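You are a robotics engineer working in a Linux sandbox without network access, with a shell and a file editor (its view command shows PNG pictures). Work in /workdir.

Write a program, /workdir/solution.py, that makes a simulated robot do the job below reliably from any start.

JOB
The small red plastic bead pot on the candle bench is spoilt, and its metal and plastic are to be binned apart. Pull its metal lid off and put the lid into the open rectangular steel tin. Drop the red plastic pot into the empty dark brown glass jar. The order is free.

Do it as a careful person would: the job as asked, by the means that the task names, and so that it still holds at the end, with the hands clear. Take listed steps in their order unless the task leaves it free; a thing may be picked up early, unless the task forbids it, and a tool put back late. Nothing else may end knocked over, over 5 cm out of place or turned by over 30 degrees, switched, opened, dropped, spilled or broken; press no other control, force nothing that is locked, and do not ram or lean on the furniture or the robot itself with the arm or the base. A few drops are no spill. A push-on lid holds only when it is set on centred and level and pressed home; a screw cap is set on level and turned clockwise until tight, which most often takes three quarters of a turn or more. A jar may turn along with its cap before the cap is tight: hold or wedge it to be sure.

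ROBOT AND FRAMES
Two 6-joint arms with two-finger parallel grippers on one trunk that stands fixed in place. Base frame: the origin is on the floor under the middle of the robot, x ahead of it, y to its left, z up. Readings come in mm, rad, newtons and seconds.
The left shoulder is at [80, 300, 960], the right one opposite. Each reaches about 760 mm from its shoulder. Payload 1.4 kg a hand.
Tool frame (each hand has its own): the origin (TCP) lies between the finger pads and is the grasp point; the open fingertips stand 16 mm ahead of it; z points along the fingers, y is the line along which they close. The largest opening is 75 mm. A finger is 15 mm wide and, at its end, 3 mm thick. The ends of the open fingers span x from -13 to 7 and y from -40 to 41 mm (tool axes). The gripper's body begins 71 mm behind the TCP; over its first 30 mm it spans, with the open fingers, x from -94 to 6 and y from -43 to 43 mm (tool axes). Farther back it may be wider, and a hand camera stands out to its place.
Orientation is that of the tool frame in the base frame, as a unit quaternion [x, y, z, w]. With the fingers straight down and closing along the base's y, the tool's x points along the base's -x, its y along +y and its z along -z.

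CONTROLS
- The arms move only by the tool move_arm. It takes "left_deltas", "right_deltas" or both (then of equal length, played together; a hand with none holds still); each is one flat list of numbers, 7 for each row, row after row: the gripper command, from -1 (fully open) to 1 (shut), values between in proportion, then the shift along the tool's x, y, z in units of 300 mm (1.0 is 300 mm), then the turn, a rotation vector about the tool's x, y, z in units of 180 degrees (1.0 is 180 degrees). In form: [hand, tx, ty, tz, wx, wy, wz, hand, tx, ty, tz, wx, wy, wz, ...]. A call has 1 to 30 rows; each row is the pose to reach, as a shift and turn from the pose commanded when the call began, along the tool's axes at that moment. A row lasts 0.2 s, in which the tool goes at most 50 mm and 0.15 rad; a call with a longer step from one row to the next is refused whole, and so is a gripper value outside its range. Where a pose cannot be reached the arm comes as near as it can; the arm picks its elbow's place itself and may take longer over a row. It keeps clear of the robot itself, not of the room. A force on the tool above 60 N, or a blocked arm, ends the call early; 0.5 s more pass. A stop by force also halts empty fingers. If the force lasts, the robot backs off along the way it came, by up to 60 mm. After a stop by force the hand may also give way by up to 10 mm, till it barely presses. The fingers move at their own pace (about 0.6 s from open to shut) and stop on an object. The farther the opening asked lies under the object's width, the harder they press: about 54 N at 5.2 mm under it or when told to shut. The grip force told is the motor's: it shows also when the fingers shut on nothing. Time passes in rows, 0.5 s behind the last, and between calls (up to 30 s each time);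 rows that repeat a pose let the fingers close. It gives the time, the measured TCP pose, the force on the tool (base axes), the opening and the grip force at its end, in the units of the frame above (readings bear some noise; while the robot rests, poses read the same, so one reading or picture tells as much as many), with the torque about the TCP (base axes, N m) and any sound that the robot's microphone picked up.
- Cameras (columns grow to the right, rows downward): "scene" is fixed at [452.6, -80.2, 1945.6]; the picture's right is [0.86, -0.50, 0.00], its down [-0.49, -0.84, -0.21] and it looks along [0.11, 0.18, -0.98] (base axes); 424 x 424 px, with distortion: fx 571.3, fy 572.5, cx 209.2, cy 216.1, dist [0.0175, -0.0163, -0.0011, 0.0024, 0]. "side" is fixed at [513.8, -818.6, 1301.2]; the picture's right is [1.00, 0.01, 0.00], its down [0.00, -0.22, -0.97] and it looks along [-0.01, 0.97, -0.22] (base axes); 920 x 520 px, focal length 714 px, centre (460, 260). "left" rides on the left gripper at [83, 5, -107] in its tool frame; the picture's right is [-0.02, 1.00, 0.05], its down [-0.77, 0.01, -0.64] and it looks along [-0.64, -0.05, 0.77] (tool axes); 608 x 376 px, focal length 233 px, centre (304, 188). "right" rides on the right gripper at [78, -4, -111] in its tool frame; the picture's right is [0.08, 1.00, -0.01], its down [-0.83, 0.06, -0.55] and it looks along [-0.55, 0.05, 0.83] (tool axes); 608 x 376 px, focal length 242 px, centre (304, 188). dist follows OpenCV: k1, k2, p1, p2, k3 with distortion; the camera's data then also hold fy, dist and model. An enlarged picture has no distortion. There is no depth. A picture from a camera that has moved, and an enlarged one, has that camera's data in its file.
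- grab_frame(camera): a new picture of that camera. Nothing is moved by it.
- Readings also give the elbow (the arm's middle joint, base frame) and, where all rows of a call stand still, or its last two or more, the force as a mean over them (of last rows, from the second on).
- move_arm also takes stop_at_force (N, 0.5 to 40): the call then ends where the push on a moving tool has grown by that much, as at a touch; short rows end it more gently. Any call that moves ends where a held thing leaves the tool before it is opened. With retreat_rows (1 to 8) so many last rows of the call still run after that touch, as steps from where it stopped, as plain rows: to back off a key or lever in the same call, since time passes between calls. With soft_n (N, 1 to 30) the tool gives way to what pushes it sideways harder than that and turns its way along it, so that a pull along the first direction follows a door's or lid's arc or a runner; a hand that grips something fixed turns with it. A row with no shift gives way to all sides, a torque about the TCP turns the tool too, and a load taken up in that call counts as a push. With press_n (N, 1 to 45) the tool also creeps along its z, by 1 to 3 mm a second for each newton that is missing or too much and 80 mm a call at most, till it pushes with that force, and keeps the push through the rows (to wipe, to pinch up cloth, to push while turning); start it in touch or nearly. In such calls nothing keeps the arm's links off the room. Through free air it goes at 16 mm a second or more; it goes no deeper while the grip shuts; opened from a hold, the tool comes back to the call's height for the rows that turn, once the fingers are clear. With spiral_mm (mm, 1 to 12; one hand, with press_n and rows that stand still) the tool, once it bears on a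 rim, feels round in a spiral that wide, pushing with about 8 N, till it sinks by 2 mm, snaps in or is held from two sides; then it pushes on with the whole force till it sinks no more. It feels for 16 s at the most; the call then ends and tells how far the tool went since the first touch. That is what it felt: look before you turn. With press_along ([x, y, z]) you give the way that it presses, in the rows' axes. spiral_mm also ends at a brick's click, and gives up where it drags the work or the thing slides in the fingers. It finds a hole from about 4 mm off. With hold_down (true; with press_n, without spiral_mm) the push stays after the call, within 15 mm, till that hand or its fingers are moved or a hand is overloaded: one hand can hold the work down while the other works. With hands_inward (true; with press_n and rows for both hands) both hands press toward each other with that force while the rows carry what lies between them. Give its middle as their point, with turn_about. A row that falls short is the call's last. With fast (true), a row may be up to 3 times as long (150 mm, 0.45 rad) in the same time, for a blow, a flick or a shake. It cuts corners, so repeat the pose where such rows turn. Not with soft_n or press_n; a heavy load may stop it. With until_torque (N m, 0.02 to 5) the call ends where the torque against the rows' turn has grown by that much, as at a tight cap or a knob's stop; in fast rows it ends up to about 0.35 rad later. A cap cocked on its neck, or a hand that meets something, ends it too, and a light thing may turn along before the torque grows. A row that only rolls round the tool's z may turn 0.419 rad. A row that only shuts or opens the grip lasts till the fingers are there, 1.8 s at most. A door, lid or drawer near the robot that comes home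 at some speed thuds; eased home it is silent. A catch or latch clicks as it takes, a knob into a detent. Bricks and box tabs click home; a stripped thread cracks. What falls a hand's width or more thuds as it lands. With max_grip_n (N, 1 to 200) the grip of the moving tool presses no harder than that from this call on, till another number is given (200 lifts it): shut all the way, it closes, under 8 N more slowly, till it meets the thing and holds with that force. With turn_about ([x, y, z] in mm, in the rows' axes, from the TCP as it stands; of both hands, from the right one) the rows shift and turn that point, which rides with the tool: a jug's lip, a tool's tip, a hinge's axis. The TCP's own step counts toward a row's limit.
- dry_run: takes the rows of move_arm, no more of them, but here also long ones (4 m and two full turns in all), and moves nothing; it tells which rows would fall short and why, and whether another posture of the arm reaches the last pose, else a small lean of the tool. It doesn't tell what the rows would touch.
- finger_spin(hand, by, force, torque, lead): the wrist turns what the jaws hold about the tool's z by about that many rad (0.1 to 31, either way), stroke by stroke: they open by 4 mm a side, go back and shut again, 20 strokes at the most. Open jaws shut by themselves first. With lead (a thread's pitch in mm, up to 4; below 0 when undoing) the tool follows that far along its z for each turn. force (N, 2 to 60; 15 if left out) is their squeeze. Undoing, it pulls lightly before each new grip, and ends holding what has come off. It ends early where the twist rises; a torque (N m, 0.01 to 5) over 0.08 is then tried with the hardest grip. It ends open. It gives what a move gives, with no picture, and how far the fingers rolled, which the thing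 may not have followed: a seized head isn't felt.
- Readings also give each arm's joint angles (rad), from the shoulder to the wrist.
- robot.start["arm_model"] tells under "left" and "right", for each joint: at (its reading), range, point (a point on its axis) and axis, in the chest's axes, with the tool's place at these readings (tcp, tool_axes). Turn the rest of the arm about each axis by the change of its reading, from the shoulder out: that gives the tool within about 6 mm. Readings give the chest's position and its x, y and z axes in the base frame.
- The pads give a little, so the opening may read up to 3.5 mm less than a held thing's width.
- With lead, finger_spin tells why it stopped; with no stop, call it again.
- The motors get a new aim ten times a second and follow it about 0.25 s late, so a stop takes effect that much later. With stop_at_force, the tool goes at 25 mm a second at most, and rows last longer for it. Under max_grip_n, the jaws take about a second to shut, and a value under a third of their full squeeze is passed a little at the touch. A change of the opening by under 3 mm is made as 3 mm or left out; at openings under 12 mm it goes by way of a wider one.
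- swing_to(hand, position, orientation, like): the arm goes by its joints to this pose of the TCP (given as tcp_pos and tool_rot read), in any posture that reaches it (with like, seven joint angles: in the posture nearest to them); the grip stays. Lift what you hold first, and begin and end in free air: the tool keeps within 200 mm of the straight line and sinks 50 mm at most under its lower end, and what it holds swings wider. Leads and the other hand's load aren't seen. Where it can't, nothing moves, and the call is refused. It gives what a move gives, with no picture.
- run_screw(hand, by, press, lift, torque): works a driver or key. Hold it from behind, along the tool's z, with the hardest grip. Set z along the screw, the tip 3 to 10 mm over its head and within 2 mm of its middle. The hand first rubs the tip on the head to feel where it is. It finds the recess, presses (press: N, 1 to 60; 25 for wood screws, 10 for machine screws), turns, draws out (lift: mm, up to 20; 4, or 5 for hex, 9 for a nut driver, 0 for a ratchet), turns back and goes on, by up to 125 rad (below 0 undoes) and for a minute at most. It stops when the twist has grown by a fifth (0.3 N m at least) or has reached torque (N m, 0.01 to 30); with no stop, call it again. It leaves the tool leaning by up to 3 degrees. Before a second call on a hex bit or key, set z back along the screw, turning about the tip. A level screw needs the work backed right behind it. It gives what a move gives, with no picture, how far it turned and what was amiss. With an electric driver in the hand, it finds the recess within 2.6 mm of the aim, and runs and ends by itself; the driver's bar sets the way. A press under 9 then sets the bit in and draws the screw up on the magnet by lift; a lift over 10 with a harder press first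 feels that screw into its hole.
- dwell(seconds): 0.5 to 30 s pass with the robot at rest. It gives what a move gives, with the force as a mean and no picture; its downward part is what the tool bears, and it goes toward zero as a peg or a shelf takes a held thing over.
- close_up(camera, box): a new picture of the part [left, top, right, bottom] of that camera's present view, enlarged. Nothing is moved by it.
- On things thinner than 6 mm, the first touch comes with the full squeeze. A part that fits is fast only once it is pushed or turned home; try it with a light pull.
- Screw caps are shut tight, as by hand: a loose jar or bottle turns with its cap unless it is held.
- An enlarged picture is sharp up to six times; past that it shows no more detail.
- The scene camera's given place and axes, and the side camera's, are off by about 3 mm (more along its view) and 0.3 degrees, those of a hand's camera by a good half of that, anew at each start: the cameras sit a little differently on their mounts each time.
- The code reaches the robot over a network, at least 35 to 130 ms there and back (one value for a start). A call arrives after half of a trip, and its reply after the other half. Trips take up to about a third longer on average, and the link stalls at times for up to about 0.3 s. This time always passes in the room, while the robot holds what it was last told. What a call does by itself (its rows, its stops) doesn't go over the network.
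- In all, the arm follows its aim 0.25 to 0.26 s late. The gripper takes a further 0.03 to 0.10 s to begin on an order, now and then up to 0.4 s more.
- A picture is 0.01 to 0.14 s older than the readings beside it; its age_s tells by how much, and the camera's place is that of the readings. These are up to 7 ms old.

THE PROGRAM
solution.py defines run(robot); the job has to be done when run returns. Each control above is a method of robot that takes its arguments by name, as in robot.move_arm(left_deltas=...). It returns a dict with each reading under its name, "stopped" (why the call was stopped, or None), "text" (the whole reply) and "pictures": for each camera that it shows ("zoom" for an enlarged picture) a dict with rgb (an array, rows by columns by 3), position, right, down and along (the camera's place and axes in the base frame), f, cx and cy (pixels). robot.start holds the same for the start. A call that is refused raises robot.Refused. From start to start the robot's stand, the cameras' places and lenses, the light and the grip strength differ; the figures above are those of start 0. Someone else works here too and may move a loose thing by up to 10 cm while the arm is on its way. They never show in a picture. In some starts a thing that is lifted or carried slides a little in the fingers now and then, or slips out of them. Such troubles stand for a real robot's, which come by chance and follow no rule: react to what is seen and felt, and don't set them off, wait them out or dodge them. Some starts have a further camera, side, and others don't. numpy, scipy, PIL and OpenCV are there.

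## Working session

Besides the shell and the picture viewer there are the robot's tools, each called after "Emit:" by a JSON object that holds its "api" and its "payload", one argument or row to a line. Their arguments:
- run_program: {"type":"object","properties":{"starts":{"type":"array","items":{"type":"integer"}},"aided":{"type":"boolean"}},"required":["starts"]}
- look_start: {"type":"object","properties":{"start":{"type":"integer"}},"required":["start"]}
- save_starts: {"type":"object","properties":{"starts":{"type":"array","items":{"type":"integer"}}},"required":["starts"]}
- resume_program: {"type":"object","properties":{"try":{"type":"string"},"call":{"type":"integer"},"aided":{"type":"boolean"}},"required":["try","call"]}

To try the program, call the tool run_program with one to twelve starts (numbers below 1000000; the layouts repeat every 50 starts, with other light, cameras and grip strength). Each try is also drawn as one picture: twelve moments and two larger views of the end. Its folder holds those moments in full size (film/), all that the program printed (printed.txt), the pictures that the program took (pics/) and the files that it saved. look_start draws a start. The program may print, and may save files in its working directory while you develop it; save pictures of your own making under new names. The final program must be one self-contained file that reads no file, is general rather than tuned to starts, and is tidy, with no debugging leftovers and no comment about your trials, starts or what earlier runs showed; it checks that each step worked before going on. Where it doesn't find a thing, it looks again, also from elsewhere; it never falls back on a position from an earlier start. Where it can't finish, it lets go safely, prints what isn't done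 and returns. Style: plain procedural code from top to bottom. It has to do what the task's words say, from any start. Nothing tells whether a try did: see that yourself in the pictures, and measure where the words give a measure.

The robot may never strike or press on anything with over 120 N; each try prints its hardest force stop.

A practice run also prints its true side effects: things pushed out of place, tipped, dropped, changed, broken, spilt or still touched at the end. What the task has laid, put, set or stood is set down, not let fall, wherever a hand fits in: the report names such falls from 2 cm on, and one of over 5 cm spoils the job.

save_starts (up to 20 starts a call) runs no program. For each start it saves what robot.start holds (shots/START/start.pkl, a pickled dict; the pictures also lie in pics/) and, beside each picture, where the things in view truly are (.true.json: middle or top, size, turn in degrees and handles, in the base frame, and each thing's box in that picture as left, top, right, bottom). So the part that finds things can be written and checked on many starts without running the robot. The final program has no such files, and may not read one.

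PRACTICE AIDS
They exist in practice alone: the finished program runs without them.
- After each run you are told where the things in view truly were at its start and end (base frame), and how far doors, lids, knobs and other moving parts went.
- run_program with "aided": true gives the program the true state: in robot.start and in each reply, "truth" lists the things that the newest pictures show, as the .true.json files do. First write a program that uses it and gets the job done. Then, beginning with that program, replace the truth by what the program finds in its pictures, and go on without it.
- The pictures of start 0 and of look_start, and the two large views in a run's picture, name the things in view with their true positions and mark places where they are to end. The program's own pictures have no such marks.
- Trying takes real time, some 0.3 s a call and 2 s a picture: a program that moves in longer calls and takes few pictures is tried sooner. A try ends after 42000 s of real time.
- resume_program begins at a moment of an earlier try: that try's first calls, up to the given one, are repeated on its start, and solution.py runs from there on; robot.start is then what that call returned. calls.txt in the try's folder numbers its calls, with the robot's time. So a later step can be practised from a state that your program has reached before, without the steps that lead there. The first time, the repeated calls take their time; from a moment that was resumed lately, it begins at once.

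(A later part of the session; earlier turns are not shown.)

Emit:
{"api": "run_program", "payload": {
  "starts": [40102,40204,40306,40407,40509,40611,40713,40815,40917,41019,41121,41223]
}}

```text
start 40102: the program ran to its end; ended at 92 s after 95 calls; force stops 0; side effects: none; picture: runs/036_start40102/film.png
truly, at the start (base frame, mm): pot of beads middle [552.0, -147.0, 927.0], turned 9.0 degrees; empty candle jar middle [748.0, 24.0, 946.0], turned 15.0 degrees; grimy ring middle [557.0, -425.0, 910.0], turned 6.0 degrees; bead pot lid middle [552.0, -147.0, 952.0], turned 9.0 degrees; wax mould middle [702.0, -255.0, 932.0], turned -10.0 degrees; wax block middle [675.0, 147.0, 928.0], turned -135.0 degrees; wax blocks drawer middle [683.0, -115.0, 692.0], slid to 0.0 (shut 0.0, open 400.0); wicks drawer middle [718.0, 421.0, 692.0], slid to 0.0 (shut 0.0, open 400.0)
truly, at the end (base frame, mm): pot of beads middle [739.0, 29.0, 935.0], turned 35.0 degrees; empty candle jar middle [749.0, 25.0, 946.0], turned 15.0 degrees; grimy ring middle [557.0, -425.0, 910.0], turned 6.0 degrees; bead pot lid middle [693.0, -255.0, 916.0], turned -55.0 degrees; wax block middle [675.0, 147.0, 928.0], turned -135.0 degrees; wax mould middle [701.0, -257.0, 932.0], turned -9.0 degrees; wax melter tap middle [790.0, 383.0, 1091.0], turned to 0.0 degrees (shut 0.0, open 90.0); wax melter temperature dial middle [837.0, 348.0, 997.0], turned to 0.0 degrees (shut 0.0, open 180.0); ultrasonic cleaner start key middle [786.0, -531.0, 939.0], slid to -0.0 (shut 0.0, open 2.0); wicks drawer middle [718.0, 421.0, 692.0], slid to 0.0 (shut 0.0, open 400.0)
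truly, parts that move: wax blocks drawer slides from 0 (shut) to 400 (open) mm: 0 at the start, 0 to 0 on the way, 0 at the end; wicks drawer slides from 0 (shut) to 400 (open) mm: 0 at the start, 0 to 0 on the way, 0 at the end; wax melter tap turns from 0 (shut) to 90 (open) degrees: 0 at the start, 0 to 0 on the way, 0 at the end; ultrasonic cleaner start key slides from 0 (shut) to 2 (open) mm: -0 at the start, -0 to -0 on the way, -0 at the end; wax melter temperature dial turns from 0 (shut) to 180 (open) degrees: 0 at the start, 0 to 0 on the way, 0 at the end; wax melter lid turns from 0 (shut) to 100 (open) degrees: -0 at the start, -0 to -0 on the way, -0 at the end
Done: the lid is in the tin and the pot is in the jar.

start 40204: the program ran to its end; ended at 100 s after 95 calls; force stops 0; side effects: none; picture: runs/036_start40204/film.png
truly, at the start (base frame, mm): pot of beads middle [557.0, -133.0, 914.0], turned 4.0 degrees; empty candle jar middle [732.0, 39.0, 933.0], turned 10.0 degrees; grimy ring middle [613.0, -345.0, 897.0], turned 44.0 degrees; bead pot lid middle [557.0, -133.0, 939.0], turned 4.0 degrees; wax block middle [636.0, 153.0, 915.0], turned -51.0 degrees; wax mould middle [681.0, -263.0, 919.0], turned 1.0 degrees; wicks drawer middle [656.0, 451.0, 678.0], slid to 0.0 (shut 0.0, open 400.0); wax melter tap middle [731.0, 421.0, 1078.0], turned to 0.0 degrees (shut 0.0, open 90.0); wax blocks drawer middle [673.0, -85.0, 678.0], slid to 0.0 (shut 0.0, open 400.0)
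truly, at the end (base frame, mm): pot of beads middle [728.0, 48.0, 920.0], turned -72.0 degrees; empty candle jar middle [732.0, 39.0, 933.0], turned 11.0 degrees; grimy ring middle [613.0, -345.0, 897.0], turned 44.0 degrees; bead pot lid middle [669.0, -263.0, 903.0], turned -52.0 degrees; wax mould middle [681.0, -264.0, 919.0], turned 1.0 degrees; wax block middle [636.0, 153.0, 915.0], turned -51.0 degrees; wax melter tap middle [731.0, 421.0, 1078.0], turned to 0.0 degrees (shut 0.0, open 90.0); ultrasonic cleaner start key middle [817.0, -489.0, 926.0], slid to -0.0 (shut 0.0, open 2.0); wicks drawer middle [656.0, 451.0, 678.0], slid to 0.0 (shut 0.0, open 400.0)
truly, parts that move: wicks drawer slides from 0 (shut) to 400 (open) mm: 0 at the start, 0 to 0 on the way, 0 at the end; wax melter tap turns from 0 (shut) to 90 (open) degrees: 0 at the start, 0 to 0 on the way, 0 at the end; wax blocks drawer slides from 0 (shut) to 400 (open) mm: 0 at the start, 0 to 0 on the way, 0 at the end; ultrasonic cleaner start key slides from 0 (shut) to 2 (open) mm: -0 at the start, -0 to -0 on the way, -0 at the end; wax melter temperature dial turns from 0 (shut) to 180 (open) degrees: 0 at the start, 0 to 0 on the way, 0 at the end; scent oils drawer slides from 0 (shut) to 400 (open) mm: 0 at the start, 0 to 0 on the way, 0 at the end
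Done: the lid is in the tin and the pot is in the jar.

start 40306: the program ran to its end; ended at 99 s after 101 calls; force stops 0; side effects: none; picture: runs/036_start40306/film.png
truly, at the start (base frame, mm): pot of beads middle [543.0, -86.0, 924.0], turned -13.0 degrees; empty candle jar middle [727.0, 72.0, 942.0], turned -1.0 degrees; wax block middle [621.0, 180.0, 927.0], turned -85.0 degrees; bead pot lid middle [543.0, -86.0, 949.0], turned -13.0 degrees; wax mould middle [667.0, -197.0, 929.0], turned -9.0 degrees; wicks drawer middle [664.0, 487.0, 688.0], slid to 0.0 (shut 0.0, open 400.0); wax blocks drawer middle [656.0, -49.0, 688.0], slid to 0.0 (shut 0.0, open 400.0); ultrasonic cleaner start key middle [781.0, -459.0, 936.0], slid to -0.0 (shut 0.0, open 2.0); wax melter temperature dial middle [787.0, 421.0, 994.0], turned to 0.0 degrees (shut 0.0, open 180.0); wax melter tap middle [737.0, 453.0, 1087.0], turned to 0.0 degrees (shut 0.0, open 90.0); scent oils drawer middle [648.0, -586.0, 688.0], slid to 0.0 (shut 0.0, open 400.0)
truly, at the end (base frame, mm): pot of beads middle [723.0, 85.0, 930.0], turned 121.0 degrees; empty candle jar middle [722.0, 73.0, 942.0], turned -2.0 degrees; wax block middle [621.0, 180.0, 927.0], turned -85.0 degrees; grimy ring middle [655.0, -329.0, 906.0], turned -60.0 degrees; bead pot lid middle [652.0, -196.0, 913.0], turned -78.0 degrees; wax mould middle [667.0, -197.0, 929.0], turned -9.0 degrees; wax melter tap middle [737.0, 453.0, 1087.0], turned to 0.0 degrees (shut 0.0, open 90.0); wax melter temperature dial middle [787.0, 421.0, 994.0], turned to 0.0 degrees (shut 0.0, open 180.0); ultrasonic cleaner start key middle [781.0, -459.0, 936.0], slid to -0.0 (shut 0.0, open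 2.0); wicks drawer middle [664.0, 487.0, 688.0], slid to 0.0 (shut 0.0, open 400.0)
truly, parts that move: wicks drawer slides from 0 (shut) to 400 (open) mm: 0 at the start, 0 to 0 on the way, 0 at the end; wax blocks drawer slides from 0 (shut) to 400 (open) mm: 0 at the start, 0 to 0 on the way, 0 at the end; ultrasonic cleaner start key slides from 0 (shut) to 2 (open) mm: -0 at the start, -0 to -0 on the way, -0 at the end; wax melter temperature dial turns from 0 (shut) to 180 (open) degrees: 0 at the start, 0 to 0 on the way, 0 at the end; wax melter tap turns from 0 (shut) to 90 (open) degrees: 0 at the start, 0 to 0 on the way, 0 at the end; scent oils drawer slides from 0 (shut) to 400 (open) mm: 0 at the start, 0 to 0 on the way, 0 at the end
Done: the lid is in the tin and the pot is in the jar.

start 40407: the program ran to its end; ended at 99 s after 98 calls; force stops 0; side effects: none; picture: runs/036_start40407/film.png
truly, at the start (base frame, mm): pot of beads middle [511.0, -96.0, 912.0], turned 4.0 degrees; empty candle jar middle [670.0, 76.0, 930.0], turned 6.0 degrees; wax block middle [612.0, 222.0, 913.0], turned -81.0 degrees; bead pot lid middle [511.0, -96.0, 937.0], turned 4.0 degrees; grimy ring middle [641.0, -353.0, 894.0], turned -30.0 degrees; wax mould middle [675.0, -224.0, 917.0], turned 21.0 degrees; wicks drawer middle [609.0, 475.0, 676.0], slid to 0.0 (shut 0.0, open 400.0); wax melter tap middle [685.0, 445.0, 1075.0], turned to 0.0 degrees (shut 0.0, open 90.0); wax blocks drawer middle [630.0, -61.0, 676.0], slid to 0.0 (shut 0.0, open 400.0); ultrasonic cleaner start key middle [777.0, -464.0, 924.0], slid to -0.0 (shut 0.0, open 2.0); scent oils drawer middle [651.0, -598.0, 676.0], slid to 0.0 (shut 0.0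, open 400.0)
truly, at the end (base frame, mm): pot of beads middle [668.0, 76.0, 918.0], turned 175.0 degrees; empty candle jar middle [673.0, 76.0, 930.0], turned 6.0 degrees; grimy ring middle [641.0, -353.0, 894.0], turned -30.0 degrees; wax block middle [612.0, 222.0, 913.0], turned -81.0 degrees; bead pot lid middle [649.0, -228.0, 901.0], turned -36.0 degrees; wax mould middle [670.0, -223.0, 917.0], turned 20.0 degrees; wax melter tap middle [685.0, 445.0, 1075.0], turned to 0.0 degrees (shut 0.0, open 90.0); ultrasonic cleaner start key middle [777.0, -464.0, 924.0], slid to -0.0 (shut 0.0, open 2.0); wicks drawer middle [609.0, 475.0, 676.0], slid to 0.0 (shut 0.0, open 400.0)
truly, parts that move: wicks drawer slides from 0 (shut) to 400 (open) mm: 0 at the start, 0 to 0 on the way, 0 at the end; wax melter tap turns from 0 (shut) to 90 (open) degrees: 0 at the start, 0 to 0 on the way, 0 at the end; wax blocks drawer slides from 0 (shut) to 400 (open) mm: 0 at the start, 0 to 0 on the way, 0 at the end; ultrasonic cleaner start key slides from 0 (shut) to 2 (open) mm: -0 at the start, -0 to -0 on the way, -0 at the end; scent oils drawer slides from 0 (shut) to 400 (open) mm: 0 at the start, 0 to 0 on the way, 0 at the end; wax melter temperature dial turns from 0 (shut) to 180 (open) degrees: 0 at the start, 0 to 0 on the way, 0 at the end
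Done: the lid is in the tin and the pot is in the jar.

start 40509: the program ran to its end; ended at 116 s after 108 calls; force stops 0; side effects: none; picture: runs/036_start40509/film.png
truly, at the start (base frame, mm): pot of beads middle [555.0, -118.0, 911.0], turned 11.0 degrees; empty candle jar middle [752.0, 19.0, 929.0], turned -17.0 degrees; wax block middle [588.0, 180.0, 912.0], turned -93.0 degrees; bead pot lid middle [555.0, -118.0, 936.0], turned 11.0 degrees; grimy ring middle [593.0, -464.0, 893.0], turned -52.0 degrees; wax mould middle [674.0, -280.0, 916.0], turned 15.0 degrees; wax blocks drawer middle [677.0, -101.0, 675.0], slid to 0.0 (shut 0.0, open 400.0); wicks drawer middle [717.0, 434.0, 675.0], slid to 0.0 (shut 0.0, open 400.0); ultrasonic cleaner start key middle [776.0, -518.0, 923.0], slid to -0.0 (shut 0.0, open 2.0); wax melter tap middle [788.0, 395.0, 1074.0], turned to 0.0 degrees (shut 0.0, open 90.0)
truly, at the end (base frame, mm): pot of beads middle [743.0, 26.0, 919.0], turned -147.0 degrees; empty candle jar middle [752.0, 21.0, 929.0], turned -17.0 degrees; wax block middle [588.0, 180.0, 912.0], turned -93.0 degrees; grimy ring middle [593.0, -464.0, 893.0], turned -52.0 degrees; bead pot lid middle [656.0, -288.0, 900.0], turned -26.0 degrees; wax mould middle [672.0, -283.0, 916.0], turned 14.0 degrees; wax melter tap middle [788.0, 395.0, 1074.0], turned to 0.0 degrees (shut 0.0, open 90.0); wax melter temperature dial middle [836.0, 360.0, 981.0], turned to 0.0 degrees (shut 0.0, open 180.0); ultrasonic cleaner start key middle [776.0, -518.0, 923.0], slid to -0.0 (shut 0.0, open 2.0); wicks drawer middle [717.0, 434.0, 675.0], slid to 0.0 (shut 0.0, open 400.0)
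truly, parts that move: wax blocks drawer slides from 0 (shut) to 400 (open) mm: 0 at the start, 0 to 0 on the way, 0 at the end; wicks drawer slides from 0 (shut) to 400 (open) mm: 0 at the start, 0 to 0 on the way, 0 at the end; ultrasonic cleaner start key slides from 0 (shut) to 2 (open) mm: -0 at the start, -0 to -0 on the way, -0 at the end; wax melter tap turns from 0 (shut) to 90 (open) degrees: 0 at the start, 0 to 0 on the way, 0 at the end; wax melter temperature dial turns from 0 (shut) to 180 (open) degrees: 0 at the start, 0 to 0 on the way, 0 at the end; wax melter lid turns from 0 (shut) to 100 (open) degrees: -0 at the start, -0 to -0 on the way, -0 at the end; scent oils drawer slides from 0 (shut) to 400 (open) mm: 0 at the start, 0 to 0 on the way, 0 at the end
Done: the lid is in the tin and the pot is in the jar.

start 40611: the program ran to its end; ended at 96 s after 102 calls; force stops 0; side effects: none; picture: runs/036_start40611/film.png
truly, at the start (base frame, mm): pot of beads middle [528.0, -138.0, 922.0], turned -19.0 degrees; empty candle jar middle [742.0, 5.0, 940.0], turned 4.0 degrees; grimy ring middle [569.0, -369.0, 904.0], turned 48.0 degrees; bead pot lid middle [528.0, -138.0, 947.0], turned -19.0 degrees; wax block middle [591.0, 106.0, 926.0], turned -87.0 degrees; wax mould middle [679.0, -290.0, 927.0], turned -7.0 degrees; wax blocks drawer middle [658.0, -124.0, 686.0], slid to 0.0 (shut 0.0, open 400.0); wicks drawer middle [722.0, 409.0, 686.0], slid to 0.0 (shut 0.0, open 400.0); ultrasonic cleaner start key middle [738.0, -545.0, 934.0], slid to -0.0 (shut 0.0, open 2.0); wax melter tap middle [791.0, 367.0, 1085.0], turned to 0.0 degrees (shut 0.0, open 90.0)
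truly, at the end (base frame, mm): pot of beads middle [734.0, 6.0, 928.0], turned -3.0 degrees; empty candle jar middle [740.0, 5.0, 940.0], turned 4.0 degrees; grimy ring middle [569.0, -369.0, 904.0], turned 48.0 degrees; wax block middle [591.0, 106.0, 926.0], turned -87.0 degrees; bead pot lid middle [668.0, -290.0, 911.0], turned -75.0 degrees; wax mould middle [678.0, -292.0, 927.0], turned -6.0 degrees; wax melter tap middle [791.0, 367.0, 1085.0], turned to 0.0 degrees (shut 0.0, open 90.0); wax melter temperature dial middle [837.0, 329.0, 992.0], turned to 0.0 degrees (shut 0.0, open 180.0); ultrasonic cleaner start key middle [738.0, -545.0, 934.0], slid to -0.0 (shut 0.0, open 2.0); wicks drawer middle [722.0, 409.0, 686.0], slid to 0.0 (shut 0.0, open 400.0)
truly, parts that move: wax blocks drawer slides from 0 (shut) to 400 (open) mm: 0 at the start, 0 to 0 on the way, 0 at the end; wicks drawer slides from 0 (shut) to 400 (open) mm: 0 at the start, 0 to 0 on the way, 0 at the end; ultrasonic cleaner start key slides from 0 (shut) to 2 (open) mm: -0 at the start, -0 to -0 on the way, -0 at the end; wax melter tap turns from 0 (shut) to 90 (open) degrees: 0 at the start, 0 to 0 on the way, 0 at the end; wax melter temperature dial turns from 0 (shut) to 180 (open) degrees: 0 at the start, 0 to 0 on the way, 0 at the end; wax melter lid turns from 0 (shut) to 100 (open) degrees: -0 at the start, -0 to -0 on the way, -0 at the end
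Done: the lid is in the tin and the pot is in the jar.

start 40713: the program ran to its end; ended at 90 s after 94 calls; force stops 0; side effects: none; picture: runs/036_start40713/film.png
truly, at the start (base frame, mm): pot of beads middle [490.0, -180.0, 926.0], turned 6.0 degrees; empty candle jar middle [678.0, -10.0, 945.0], turned 8.0 degrees; bead pot lid middle [490.0, -180.0, 952.0], turned 6.0 degrees; grimy ring middle [503.0, -436.0, 909.0], turned 19.0 degrees; wax block middle [621.0, 169.0, 929.0], turned -113.0 degrees; wax mould middle [623.0, -307.0, 931.0], turned -1.0 degrees; wicks drawer middle [660.0, 398.0, 691.0], slid to 0.0 (shut 0.0, open 400.0); wax melter tap middle [731.0, 359.0, 1090.0], turned to 0.0 degrees (shut 0.0, open 90.0); wax blocks drawer middle [617.0, -137.0, 691.0], slid to 0.0 (shut 0.0, open 400.0)
truly, at the end (base frame, mm): pot of beads middle [670.0, -4.0, 934.0], turned -17.0 degrees; empty candle jar middle [674.0, -8.0, 945.0], turned 7.0 degrees; grimy ring middle [503.0, -436.0, 909.0], turned 19.0 degrees; wax mould middle [623.0, -307.0, 931.0], turned -2.0 degrees; wax block middle [621.0, 169.0, 929.0], turned -113.0 degrees; bead pot lid middle [623.0, -308.0, 915.0], turned -48.0 degrees; wax melter tap middle [731.0, 359.0, 1090.0], turned to 0.0 degrees (shut 0.0, open 90.0); wax melter temperature dial middle [778.0, 323.0, 996.0], turned to 0.0 degrees (shut 0.0, open 180.0); wicks drawer middle [660.0, 398.0, 691.0], slid to 0.0 (shut 0.0, open 400.0); ultrasonic cleaner start key middle [715.0, -555.0, 938.0], slid to -0.0 (shut 0.0, open 2.0)
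truly, parts that move: wicks drawer slides from 0 (shut) to 400 (open) mm: 0 at the start, 0 to 0 on the way, 0 at the end; wax melter tap turns from 0 (shut) to 90 (open) degrees: 0 at the start, 0 to 0 on the way, 0 at the end; wax blocks drawer slides from 0 (shut) to 400 (open) mm: 0 at the start, 0 to 0 on the way, 0 at the end; wax melter temperature dial turns from 0 (shut) to 180 (open) degrees: 0 at the start, 0 to 0 on the way, 0 at the end; ultrasonic cleaner start key slides from 0 (shut) to 2 (open) mm: -0 at the start, -0 to -0 on the way, -0 at the end; scent oils drawer slides from 0 (shut) to 400 (open) mm: 0 at the start, 0 to 0 on the way, 0 at the end
Done: the lid is in the tin and the pot is in the jar.

start 40815: the program ran to its end; ended at 91 s after 93 calls; force stops 0; side effects: none; picture: runs/036_start40815/film.png
truly, at the start (base frame, mm): pot of beads middle [548.0, -122.0, 920.0], turned 21.0 degrees; empty candle jar middle [721.0, 65.0, 938.0], turned -13.0 degrees; wax block middle [575.0, 147.0, 922.0], turned -26.0 degrees; bead pot lid middle [548.0, -122.0, 945.0], turned 21.0 degrees; grimy ring middle [665.0, -351.0, 902.0], turned 50.0 degrees; wax mould middle [707.0, -252.0, 925.0], turned -3.0 degrees; wicks drawer middle [621.0, 471.0, 684.0], slid to 0.0 (shut 0.0, open 400.0); wax melter temperature dial middle [750.0, 419.0, 990.0], turned to 0.0 degrees (shut 0.0, open 180.0); wax melter tap middle [697.0, 445.0, 1083.0], turned to 0.0 degrees (shut 0.0, open 90.0); wax blocks drawer middle [675.0, -63.0, 684.0], slid to 0.0 (shut 0.0, open 400.0)
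truly, at the end (base frame, mm): pot of beads middle [726.0, 74.0, 928.0], turned 39.0 degrees; empty candle jar middle [717.0, 68.0, 938.0], turned -12.0 degrees; grimy ring middle [665.0, -351.0, 902.0], turned 50.0 degrees; bead pot lid middle [699.0, -257.0, 909.0], turned -44.0 degrees; wax block middle [575.0, 147.0, 922.0], turned -26.0 degrees; wax mould middle [706.0, -255.0, 925.0], turned -1.0 degrees; wax melter tap middle [697.0, 445.0, 1083.0], turned to 0.0 degrees (shut 0.0, open 90.0); wax melter temperature dial middle [750.0, 419.0, 990.0], turned to 0.0 degrees (shut 0.0, open 180.0); ultrasonic cleaner start key middle [846.0, -456.0, 932.0], slid to -0.0 (shut 0.0, open 2.0); wicks drawer middle [621.0, 471.0, 684.0], slid to 0.0 (shut 0.0, open 400.0)
truly, parts that move: wicks drawer slides from 0 (shut) to 400 (open) mm: 0 at the start, 0 to 0 on the way, 0 at the end; wax melter temperature dial turns from 0 (shut) to 180 (open) degrees: 0 at the start, 0 to 0 on the way, 0 at the end; wax melter tap turns from 0 (shut) to 90 (open) degrees: 0 at the start, 0 to 0 on the way, 0 at the end; wax blocks drawer slides from 0 (shut) to 400 (open) mm: 0 at the start, 0 to 0 on the way, 0 at the end; ultrasonic cleaner start key slides from 0 (shut) to 2 (open) mm: -0 at the start, -0 to -0 on the way, -0 at the end; scent oils drawer slides from 0 (shut) to 400 (open) mm: 0 at the start, 0 to 0 on the way, 0 at the end
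Done: the lid is in the tin and the pot is in the jar.

start 40917: the program ran to its end; ended at 98 s after 98 calls; force stops 0; side effects: none; picture: runs/036_start40917/film.png
truly, at the start (base frame, mm): pot of beads middle [554.0, -137.0, 920.0], turned 14.0 degrees; empty candle jar middle [721.0, 53.0, 939.0], turned -13.0 degrees; bead pot lid middle [554.0, -137.0, 946.0], turned 14.0 degrees; grimy ring middle [659.0, -356.0, 903.0], turned 47.0 degrees; wax block middle [614.0, 117.0, 924.0], turned -134.0 degrees; wax mould middle [710.0, -255.0, 925.0], turned 16.0 degrees; wicks drawer middle [632.0, 449.0, 685.0], slid to 0.0 (shut 0.0, open 400.0); wax melter tap middle [709.0, 423.0, 1084.0], turned to 0.0 degrees (shut 0.0, open 90.0); wax melter temperature dial middle [761.0, 396.0, 990.0], turned to 0.0 degrees (shut 0.0, open 180.0); wax blocks drawer middle [683.0, -85.0, 685.0], slid to 0.0 (shut 0.0, open 400.0)
truly, at the end (base frame, mm): pot of beads middle [719.0, 46.0, 926.0], turned -105.0 degrees; empty candle jar middle [718.0, 54.0, 939.0], turned 0.0 degrees; grimy ring middle [659.0, -356.0, 903.0], turned 47.0 degrees; bead pot lid middle [695.0, -259.0, 909.0], turned -31.0 degrees; wax mould middle [710.0, -255.0, 925.0], turned 16.0 degrees; wax block middle [614.0, 117.0, 924.0], turned -134.0 degrees; wax melter tap middle [709.0, 423.0, 1084.0], turned to 0.0 degrees (shut 0.0, open 90.0); wax melter temperature dial middle [761.0, 396.0, 990.0], turned to 0.0 degrees (shut 0.0, open 180.0); ultrasonic cleaner start key middle [851.0, -479.0, 932.0], slid to -0.0 (shut 0.0, open 2.0); wicks drawer middle [632.0, 449.0, 685.0], slid to 0.0 (shut 0.0, open 400.0); wax melter middle [795.0, 460.0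, 1035.0], turned -85.0 degrees
truly, parts that move: wicks drawer slides from 0 (shut) to 400 (open) mm: 0 at the start, 0 to 0 on the way, 0 at the end; wax melter tap turns from 0 (shut) to 90 (open) degrees: 0 at the start, 0 to 0 on the way, 0 at the end; wax melter temperature dial turns from 0 (shut) to 180 (open) degrees: 0 at the start, 0 to 0 on the way, 0 at the end; wax blocks drawer slides from 0 (shut) to 400 (open) mm: 0 at the start, 0 to 0 on the way, 0 at the end; ultrasonic cleaner start key slides from 0 (shut) to 2 (open) mm: -0 at the start, -0 to -0 on the way, -0 at the end; wax melter lid turns from 0 (shut) to 100 (open) degrees: -0 at the start, -0 to -0 on the way, -0 at the end; scent oils drawer slides from 0 (shut) to 400 (open) mm: 0 at the start, 0 to 0 on the way, 0 at the end
Done: the lid is in the tin and the pot is in the jar.

start 41019: the program ran to its end; ended at 94 s after 94 calls; force stops 0; side effects: none; picture: runs/036_start41019/film.png
truly, at the start (base frame, mm): pot of beads middle [542.0, -84.0, 923.0], turned -4.0 degrees; empty candle jar middle [716.0, 119.0, 941.0], turned 21.0 degrees; grimy ring middle [616.0, -289.0, 906.0], turned -52.0 degrees; wax block middle [617.0, 242.0, 925.0], turned -117.0 degrees; bead pot lid middle [542.0, -84.0, 948.0], turned -4.0 degrees; wax mould middle [709.0, -177.0, 928.0], turned -8.0 degrees; wicks drawer middle [607.0, 512.0, 687.0], slid to 0.0 (shut 0.0, open 400.0); wax melter temperature dial middle [737.0, 460.0, 993.0], turned to 0.0 degrees (shut 0.0, open 180.0); wax melter tap middle [684.0, 486.0, 1086.0], turned to 0.0 degrees (shut 0.0, open 90.0); wax blocks drawer middle [662.0, -22.0, 687.0], slid to 0.0 (shut 0.0, open 400.0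)
truly, at the end (base frame, mm): pot of beads middle [722.0, 119.0, 931.0], turned 76.0 degrees; empty candle jar middle [711.0, 122.0, 941.0], turned 22.0 degrees; grimy ring middle [616.0, -289.0, 906.0], turned -52.0 degrees; wax block middle [617.0, 242.0, 925.0], turned -117.0 degrees; bead pot lid middle [701.0, -180.0, 912.0], turned -76.0 degrees; wax mould middle [708.0, -178.0, 928.0], turned -8.0 degrees; wax melter tap middle [684.0, 486.0, 1086.0], turned to 0.0 degrees (shut 0.0, open 90.0); wax melter temperature dial middle [737.0, 460.0, 993.0], turned to 0.0 degrees (shut 0.0, open 180.0); ultrasonic cleaner start key middle [834.0, -415.0, 935.0], slid to -0.0 (shut 0.0, open 2.0); wicks drawer middle [607.0, 512.0, 687.0], slid to 0.0 (shut 0.0, open 400.0); tarnished bangle middle [672.0, -713.0, 908.0], turned 6.0 degrees
truly, parts that move: wicks drawer slides from 0 (shut) to 400 (open) mm: 0 at the start, 0 to 0 on the way, 0 at the end; wax melter temperature dial turns from 0 (shut) to 180 (open) degrees: 0 at the start, 0 to 0 on the way, 0 at the end; wax melter tap turns from 0 (shut) to 90 (open) degrees: 0 at the start, 0 to 0 on the way, 0 at the end; wax blocks drawer slides from 0 (shut) to 400 (open) mm: 0 at the start, 0 to 0 on the way, 0 at the end; ultrasonic cleaner start key slides from 0 (shut) to 2 (open) mm: -0 at the start, -0 to -0 on the way, -0 at the end; wax melter lid turns from 0 (shut) to 100 (open) degrees: -0 at the start, -0 to -0 on the way, -0 at the end
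Done: the lid is in the tin and the pot is in the jar.

start 41121: the program ran to its end; ended at 101 s after 95 calls; force stops 0; side effects: none; picture: runs/036_start41121/film.png
truly, at the start (base frame, mm): pot of beads middle [512.0, -177.0, 922.0], turned 12.0 degrees; empty candle jar middle [702.0, -20.0, 940.0], turned -20.0 degrees; bead pot lid middle [512.0, -177.0, 947.0], turned 12.0 degrees; wax mould middle [631.0, -306.0, 927.0], turned 1.0 degrees; wax block middle [634.0, 64.0, 925.0], turned -58.0 degrees; wicks drawer middle [674.0, 377.0, 686.0], slid to 0.0 (shut 0.0, open 400.0); grimy ring middle [621.0, -479.0, 904.0], turned 46.0 degrees; wax melter tap middle [745.0, 339.0, 1085.0], turned to 0.0 degrees (shut 0.0, open 90.0); wax melter temperature dial middle [792.0, 303.0, 992.0], turned to 0.0 degrees (shut 0.0, open 180.0); wax blocks drawer middle [633.0, -158.0, 686.0], slid to 0.0 (shut 0.0, open 400.0)
truly, at the end (base frame, mm): pot of beads middle [697.0, -21.0, 930.0], turned 3.0 degrees; empty candle jar middle [700.0, -18.0, 940.0], turned -19.0 degrees; wax mould middle [630.0, -308.0, 927.0], turned 2.0 degrees; bead pot lid middle [640.0, -307.0, 911.0], turned -39.0 degrees; wax melter tap middle [745.0, 339.0, 1085.0], turned to 0.0 degrees (shut 0.0, open 90.0); grimy ring middle [621.0, -479.0, 904.0], turned 46.0 degrees; wax block middle [634.0, 64.0, 925.0], turned -58.0 degrees; wax melter temperature dial middle [792.0, 303.0, 992.0], turned to 0.0 degrees (shut 0.0, open 180.0); wicks drawer middle [674.0, 377.0, 686.0], slid to 0.0 (shut 0.0, open 400.0); ultrasonic cleaner start key middle [733.0, -575.0, 934.0], slid to -0.0 (shut 0.0, open 2.0); wax melter middle [837.0, 360.0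, 1037.0], turned -94.0 degrees; wax blocks drawer middle [633.0, -158.0, 686.0], slid to 0.0 (shut 0.0, open 400.0)
truly, parts that move: wicks drawer slides from 0 (shut) to 400 (open) mm: 0 at the start, 0 to 0 on the way, 0 at the end; wax melter tap turns from 0 (shut) to 90 (open) degrees: 0 at the start, 0 to 0 on the way, 0 at the end; wax melter temperature dial turns from 0 (shut) to 180 (open) degrees: 0 at the start, 0 to 0 on the way, 0 at the end; wax blocks drawer slides from 0 (shut) to 400 (open) mm: 0 at the start, 0 to 0 on the way, 0 at the end; ultrasonic cleaner start key slides from 0 (shut) to 2 (open) mm: -0 at the start, -0 to -0 on the way, -0 at the end; wax melter lid turns from 0 (shut) to 100 (open) degrees: -0 at the start, -0 to -0 on the way, -0 at the end
Done: the lid is in the tin and the pot is in the jar.

start 41223: the program ran to its end; ended at 99 s after 105 calls; force stops 0; side effects: none; picture: runs/036_start41223/film.png
truly, at the start (base frame, mm): pot of beads middle [573.0, -74.0, 929.0], turned 1.0 degrees; empty candle jar middle [730.0, 101.0, 948.0], turned -5.0 degrees; wax block middle [581.0, 260.0, 930.0], turned -129.0 degrees; bead pot lid middle [573.0, -74.0, 954.0], turned 1.0 degrees; grimy ring middle [713.0, -334.0, 912.0], turned 62.0 degrees; wax mould middle [727.0, -183.0, 934.0], turned 0.0 degrees; wicks drawer middle [661.0, 502.0, 694.0], slid to 0.0 (shut 0.0, open 400.0); wax melter temperature dial middle [788.0, 443.0, 999.0], turned to 0.0 degrees (shut 0.0, open 180.0); wax melter tap middle [737.0, 472.0, 1093.0], turned to 0.0 degrees (shut 0.0, open 90.0); wax blocks drawer middle [686.0, -34.0, 694.0], slid to 0.0 (shut 0.0, open 400.0)
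truly, at the end (base frame, mm): pot of beads middle [727.0, 105.0, 937.0], turned 17.0 degrees; empty candle jar middle [732.0, 103.0, 948.0], turned -5.0 degrees; wax block middle [581.0, 260.0, 930.0], turned -129.0 degrees; grimy ring middle [713.0, -334.0, 912.0], turned 62.0 degrees; bead pot lid middle [714.0, -185.0, 918.0], turned -57.0 degrees; wax mould middle [726.0, -186.0, 934.0], turned 2.0 degrees; wax melter tap middle [737.0, 472.0, 1093.0], turned to 0.0 degrees (shut 0.0, open 90.0); wax melter temperature dial middle [788.0, 443.0, 999.0], turned to 0.0 degrees (shut 0.0, open 180.0); ultrasonic cleaner start key middle [836.0, -436.0, 941.0], slid to -0.0 (shut 0.0, open 2.0); wicks drawer middle [661.0, 502.0, 694.0], slid to 0.0 (shut 0.0, open 400.0)
truly, parts that move: wicks drawer slides from 0 (shut) to 400 (open) mm: 0 at the start, 0 to 0 on the way, 0 at the end; wax melter temperature dial turns from 0 (shut) to 180 (open) degrees: 0 at the start, 0 to 0 on the way, 0 at the end; wax melter tap turns from 0 (shut) to 90 (open) degrees: 0 at the start, 0 to 0 on the way, 0 at the end; wax blocks drawer slides from 0 (shut) to 400 (open) mm: 0 at the start, 0 to 0 on the way, 0 at the end; ultrasonic cleaner start key slides from 0 (shut) to 2 (open) mm: -0 at the start, -0 to -0 on the way, -0 at the end
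Done: the lid is in the tin and the pot is in the jar.
```

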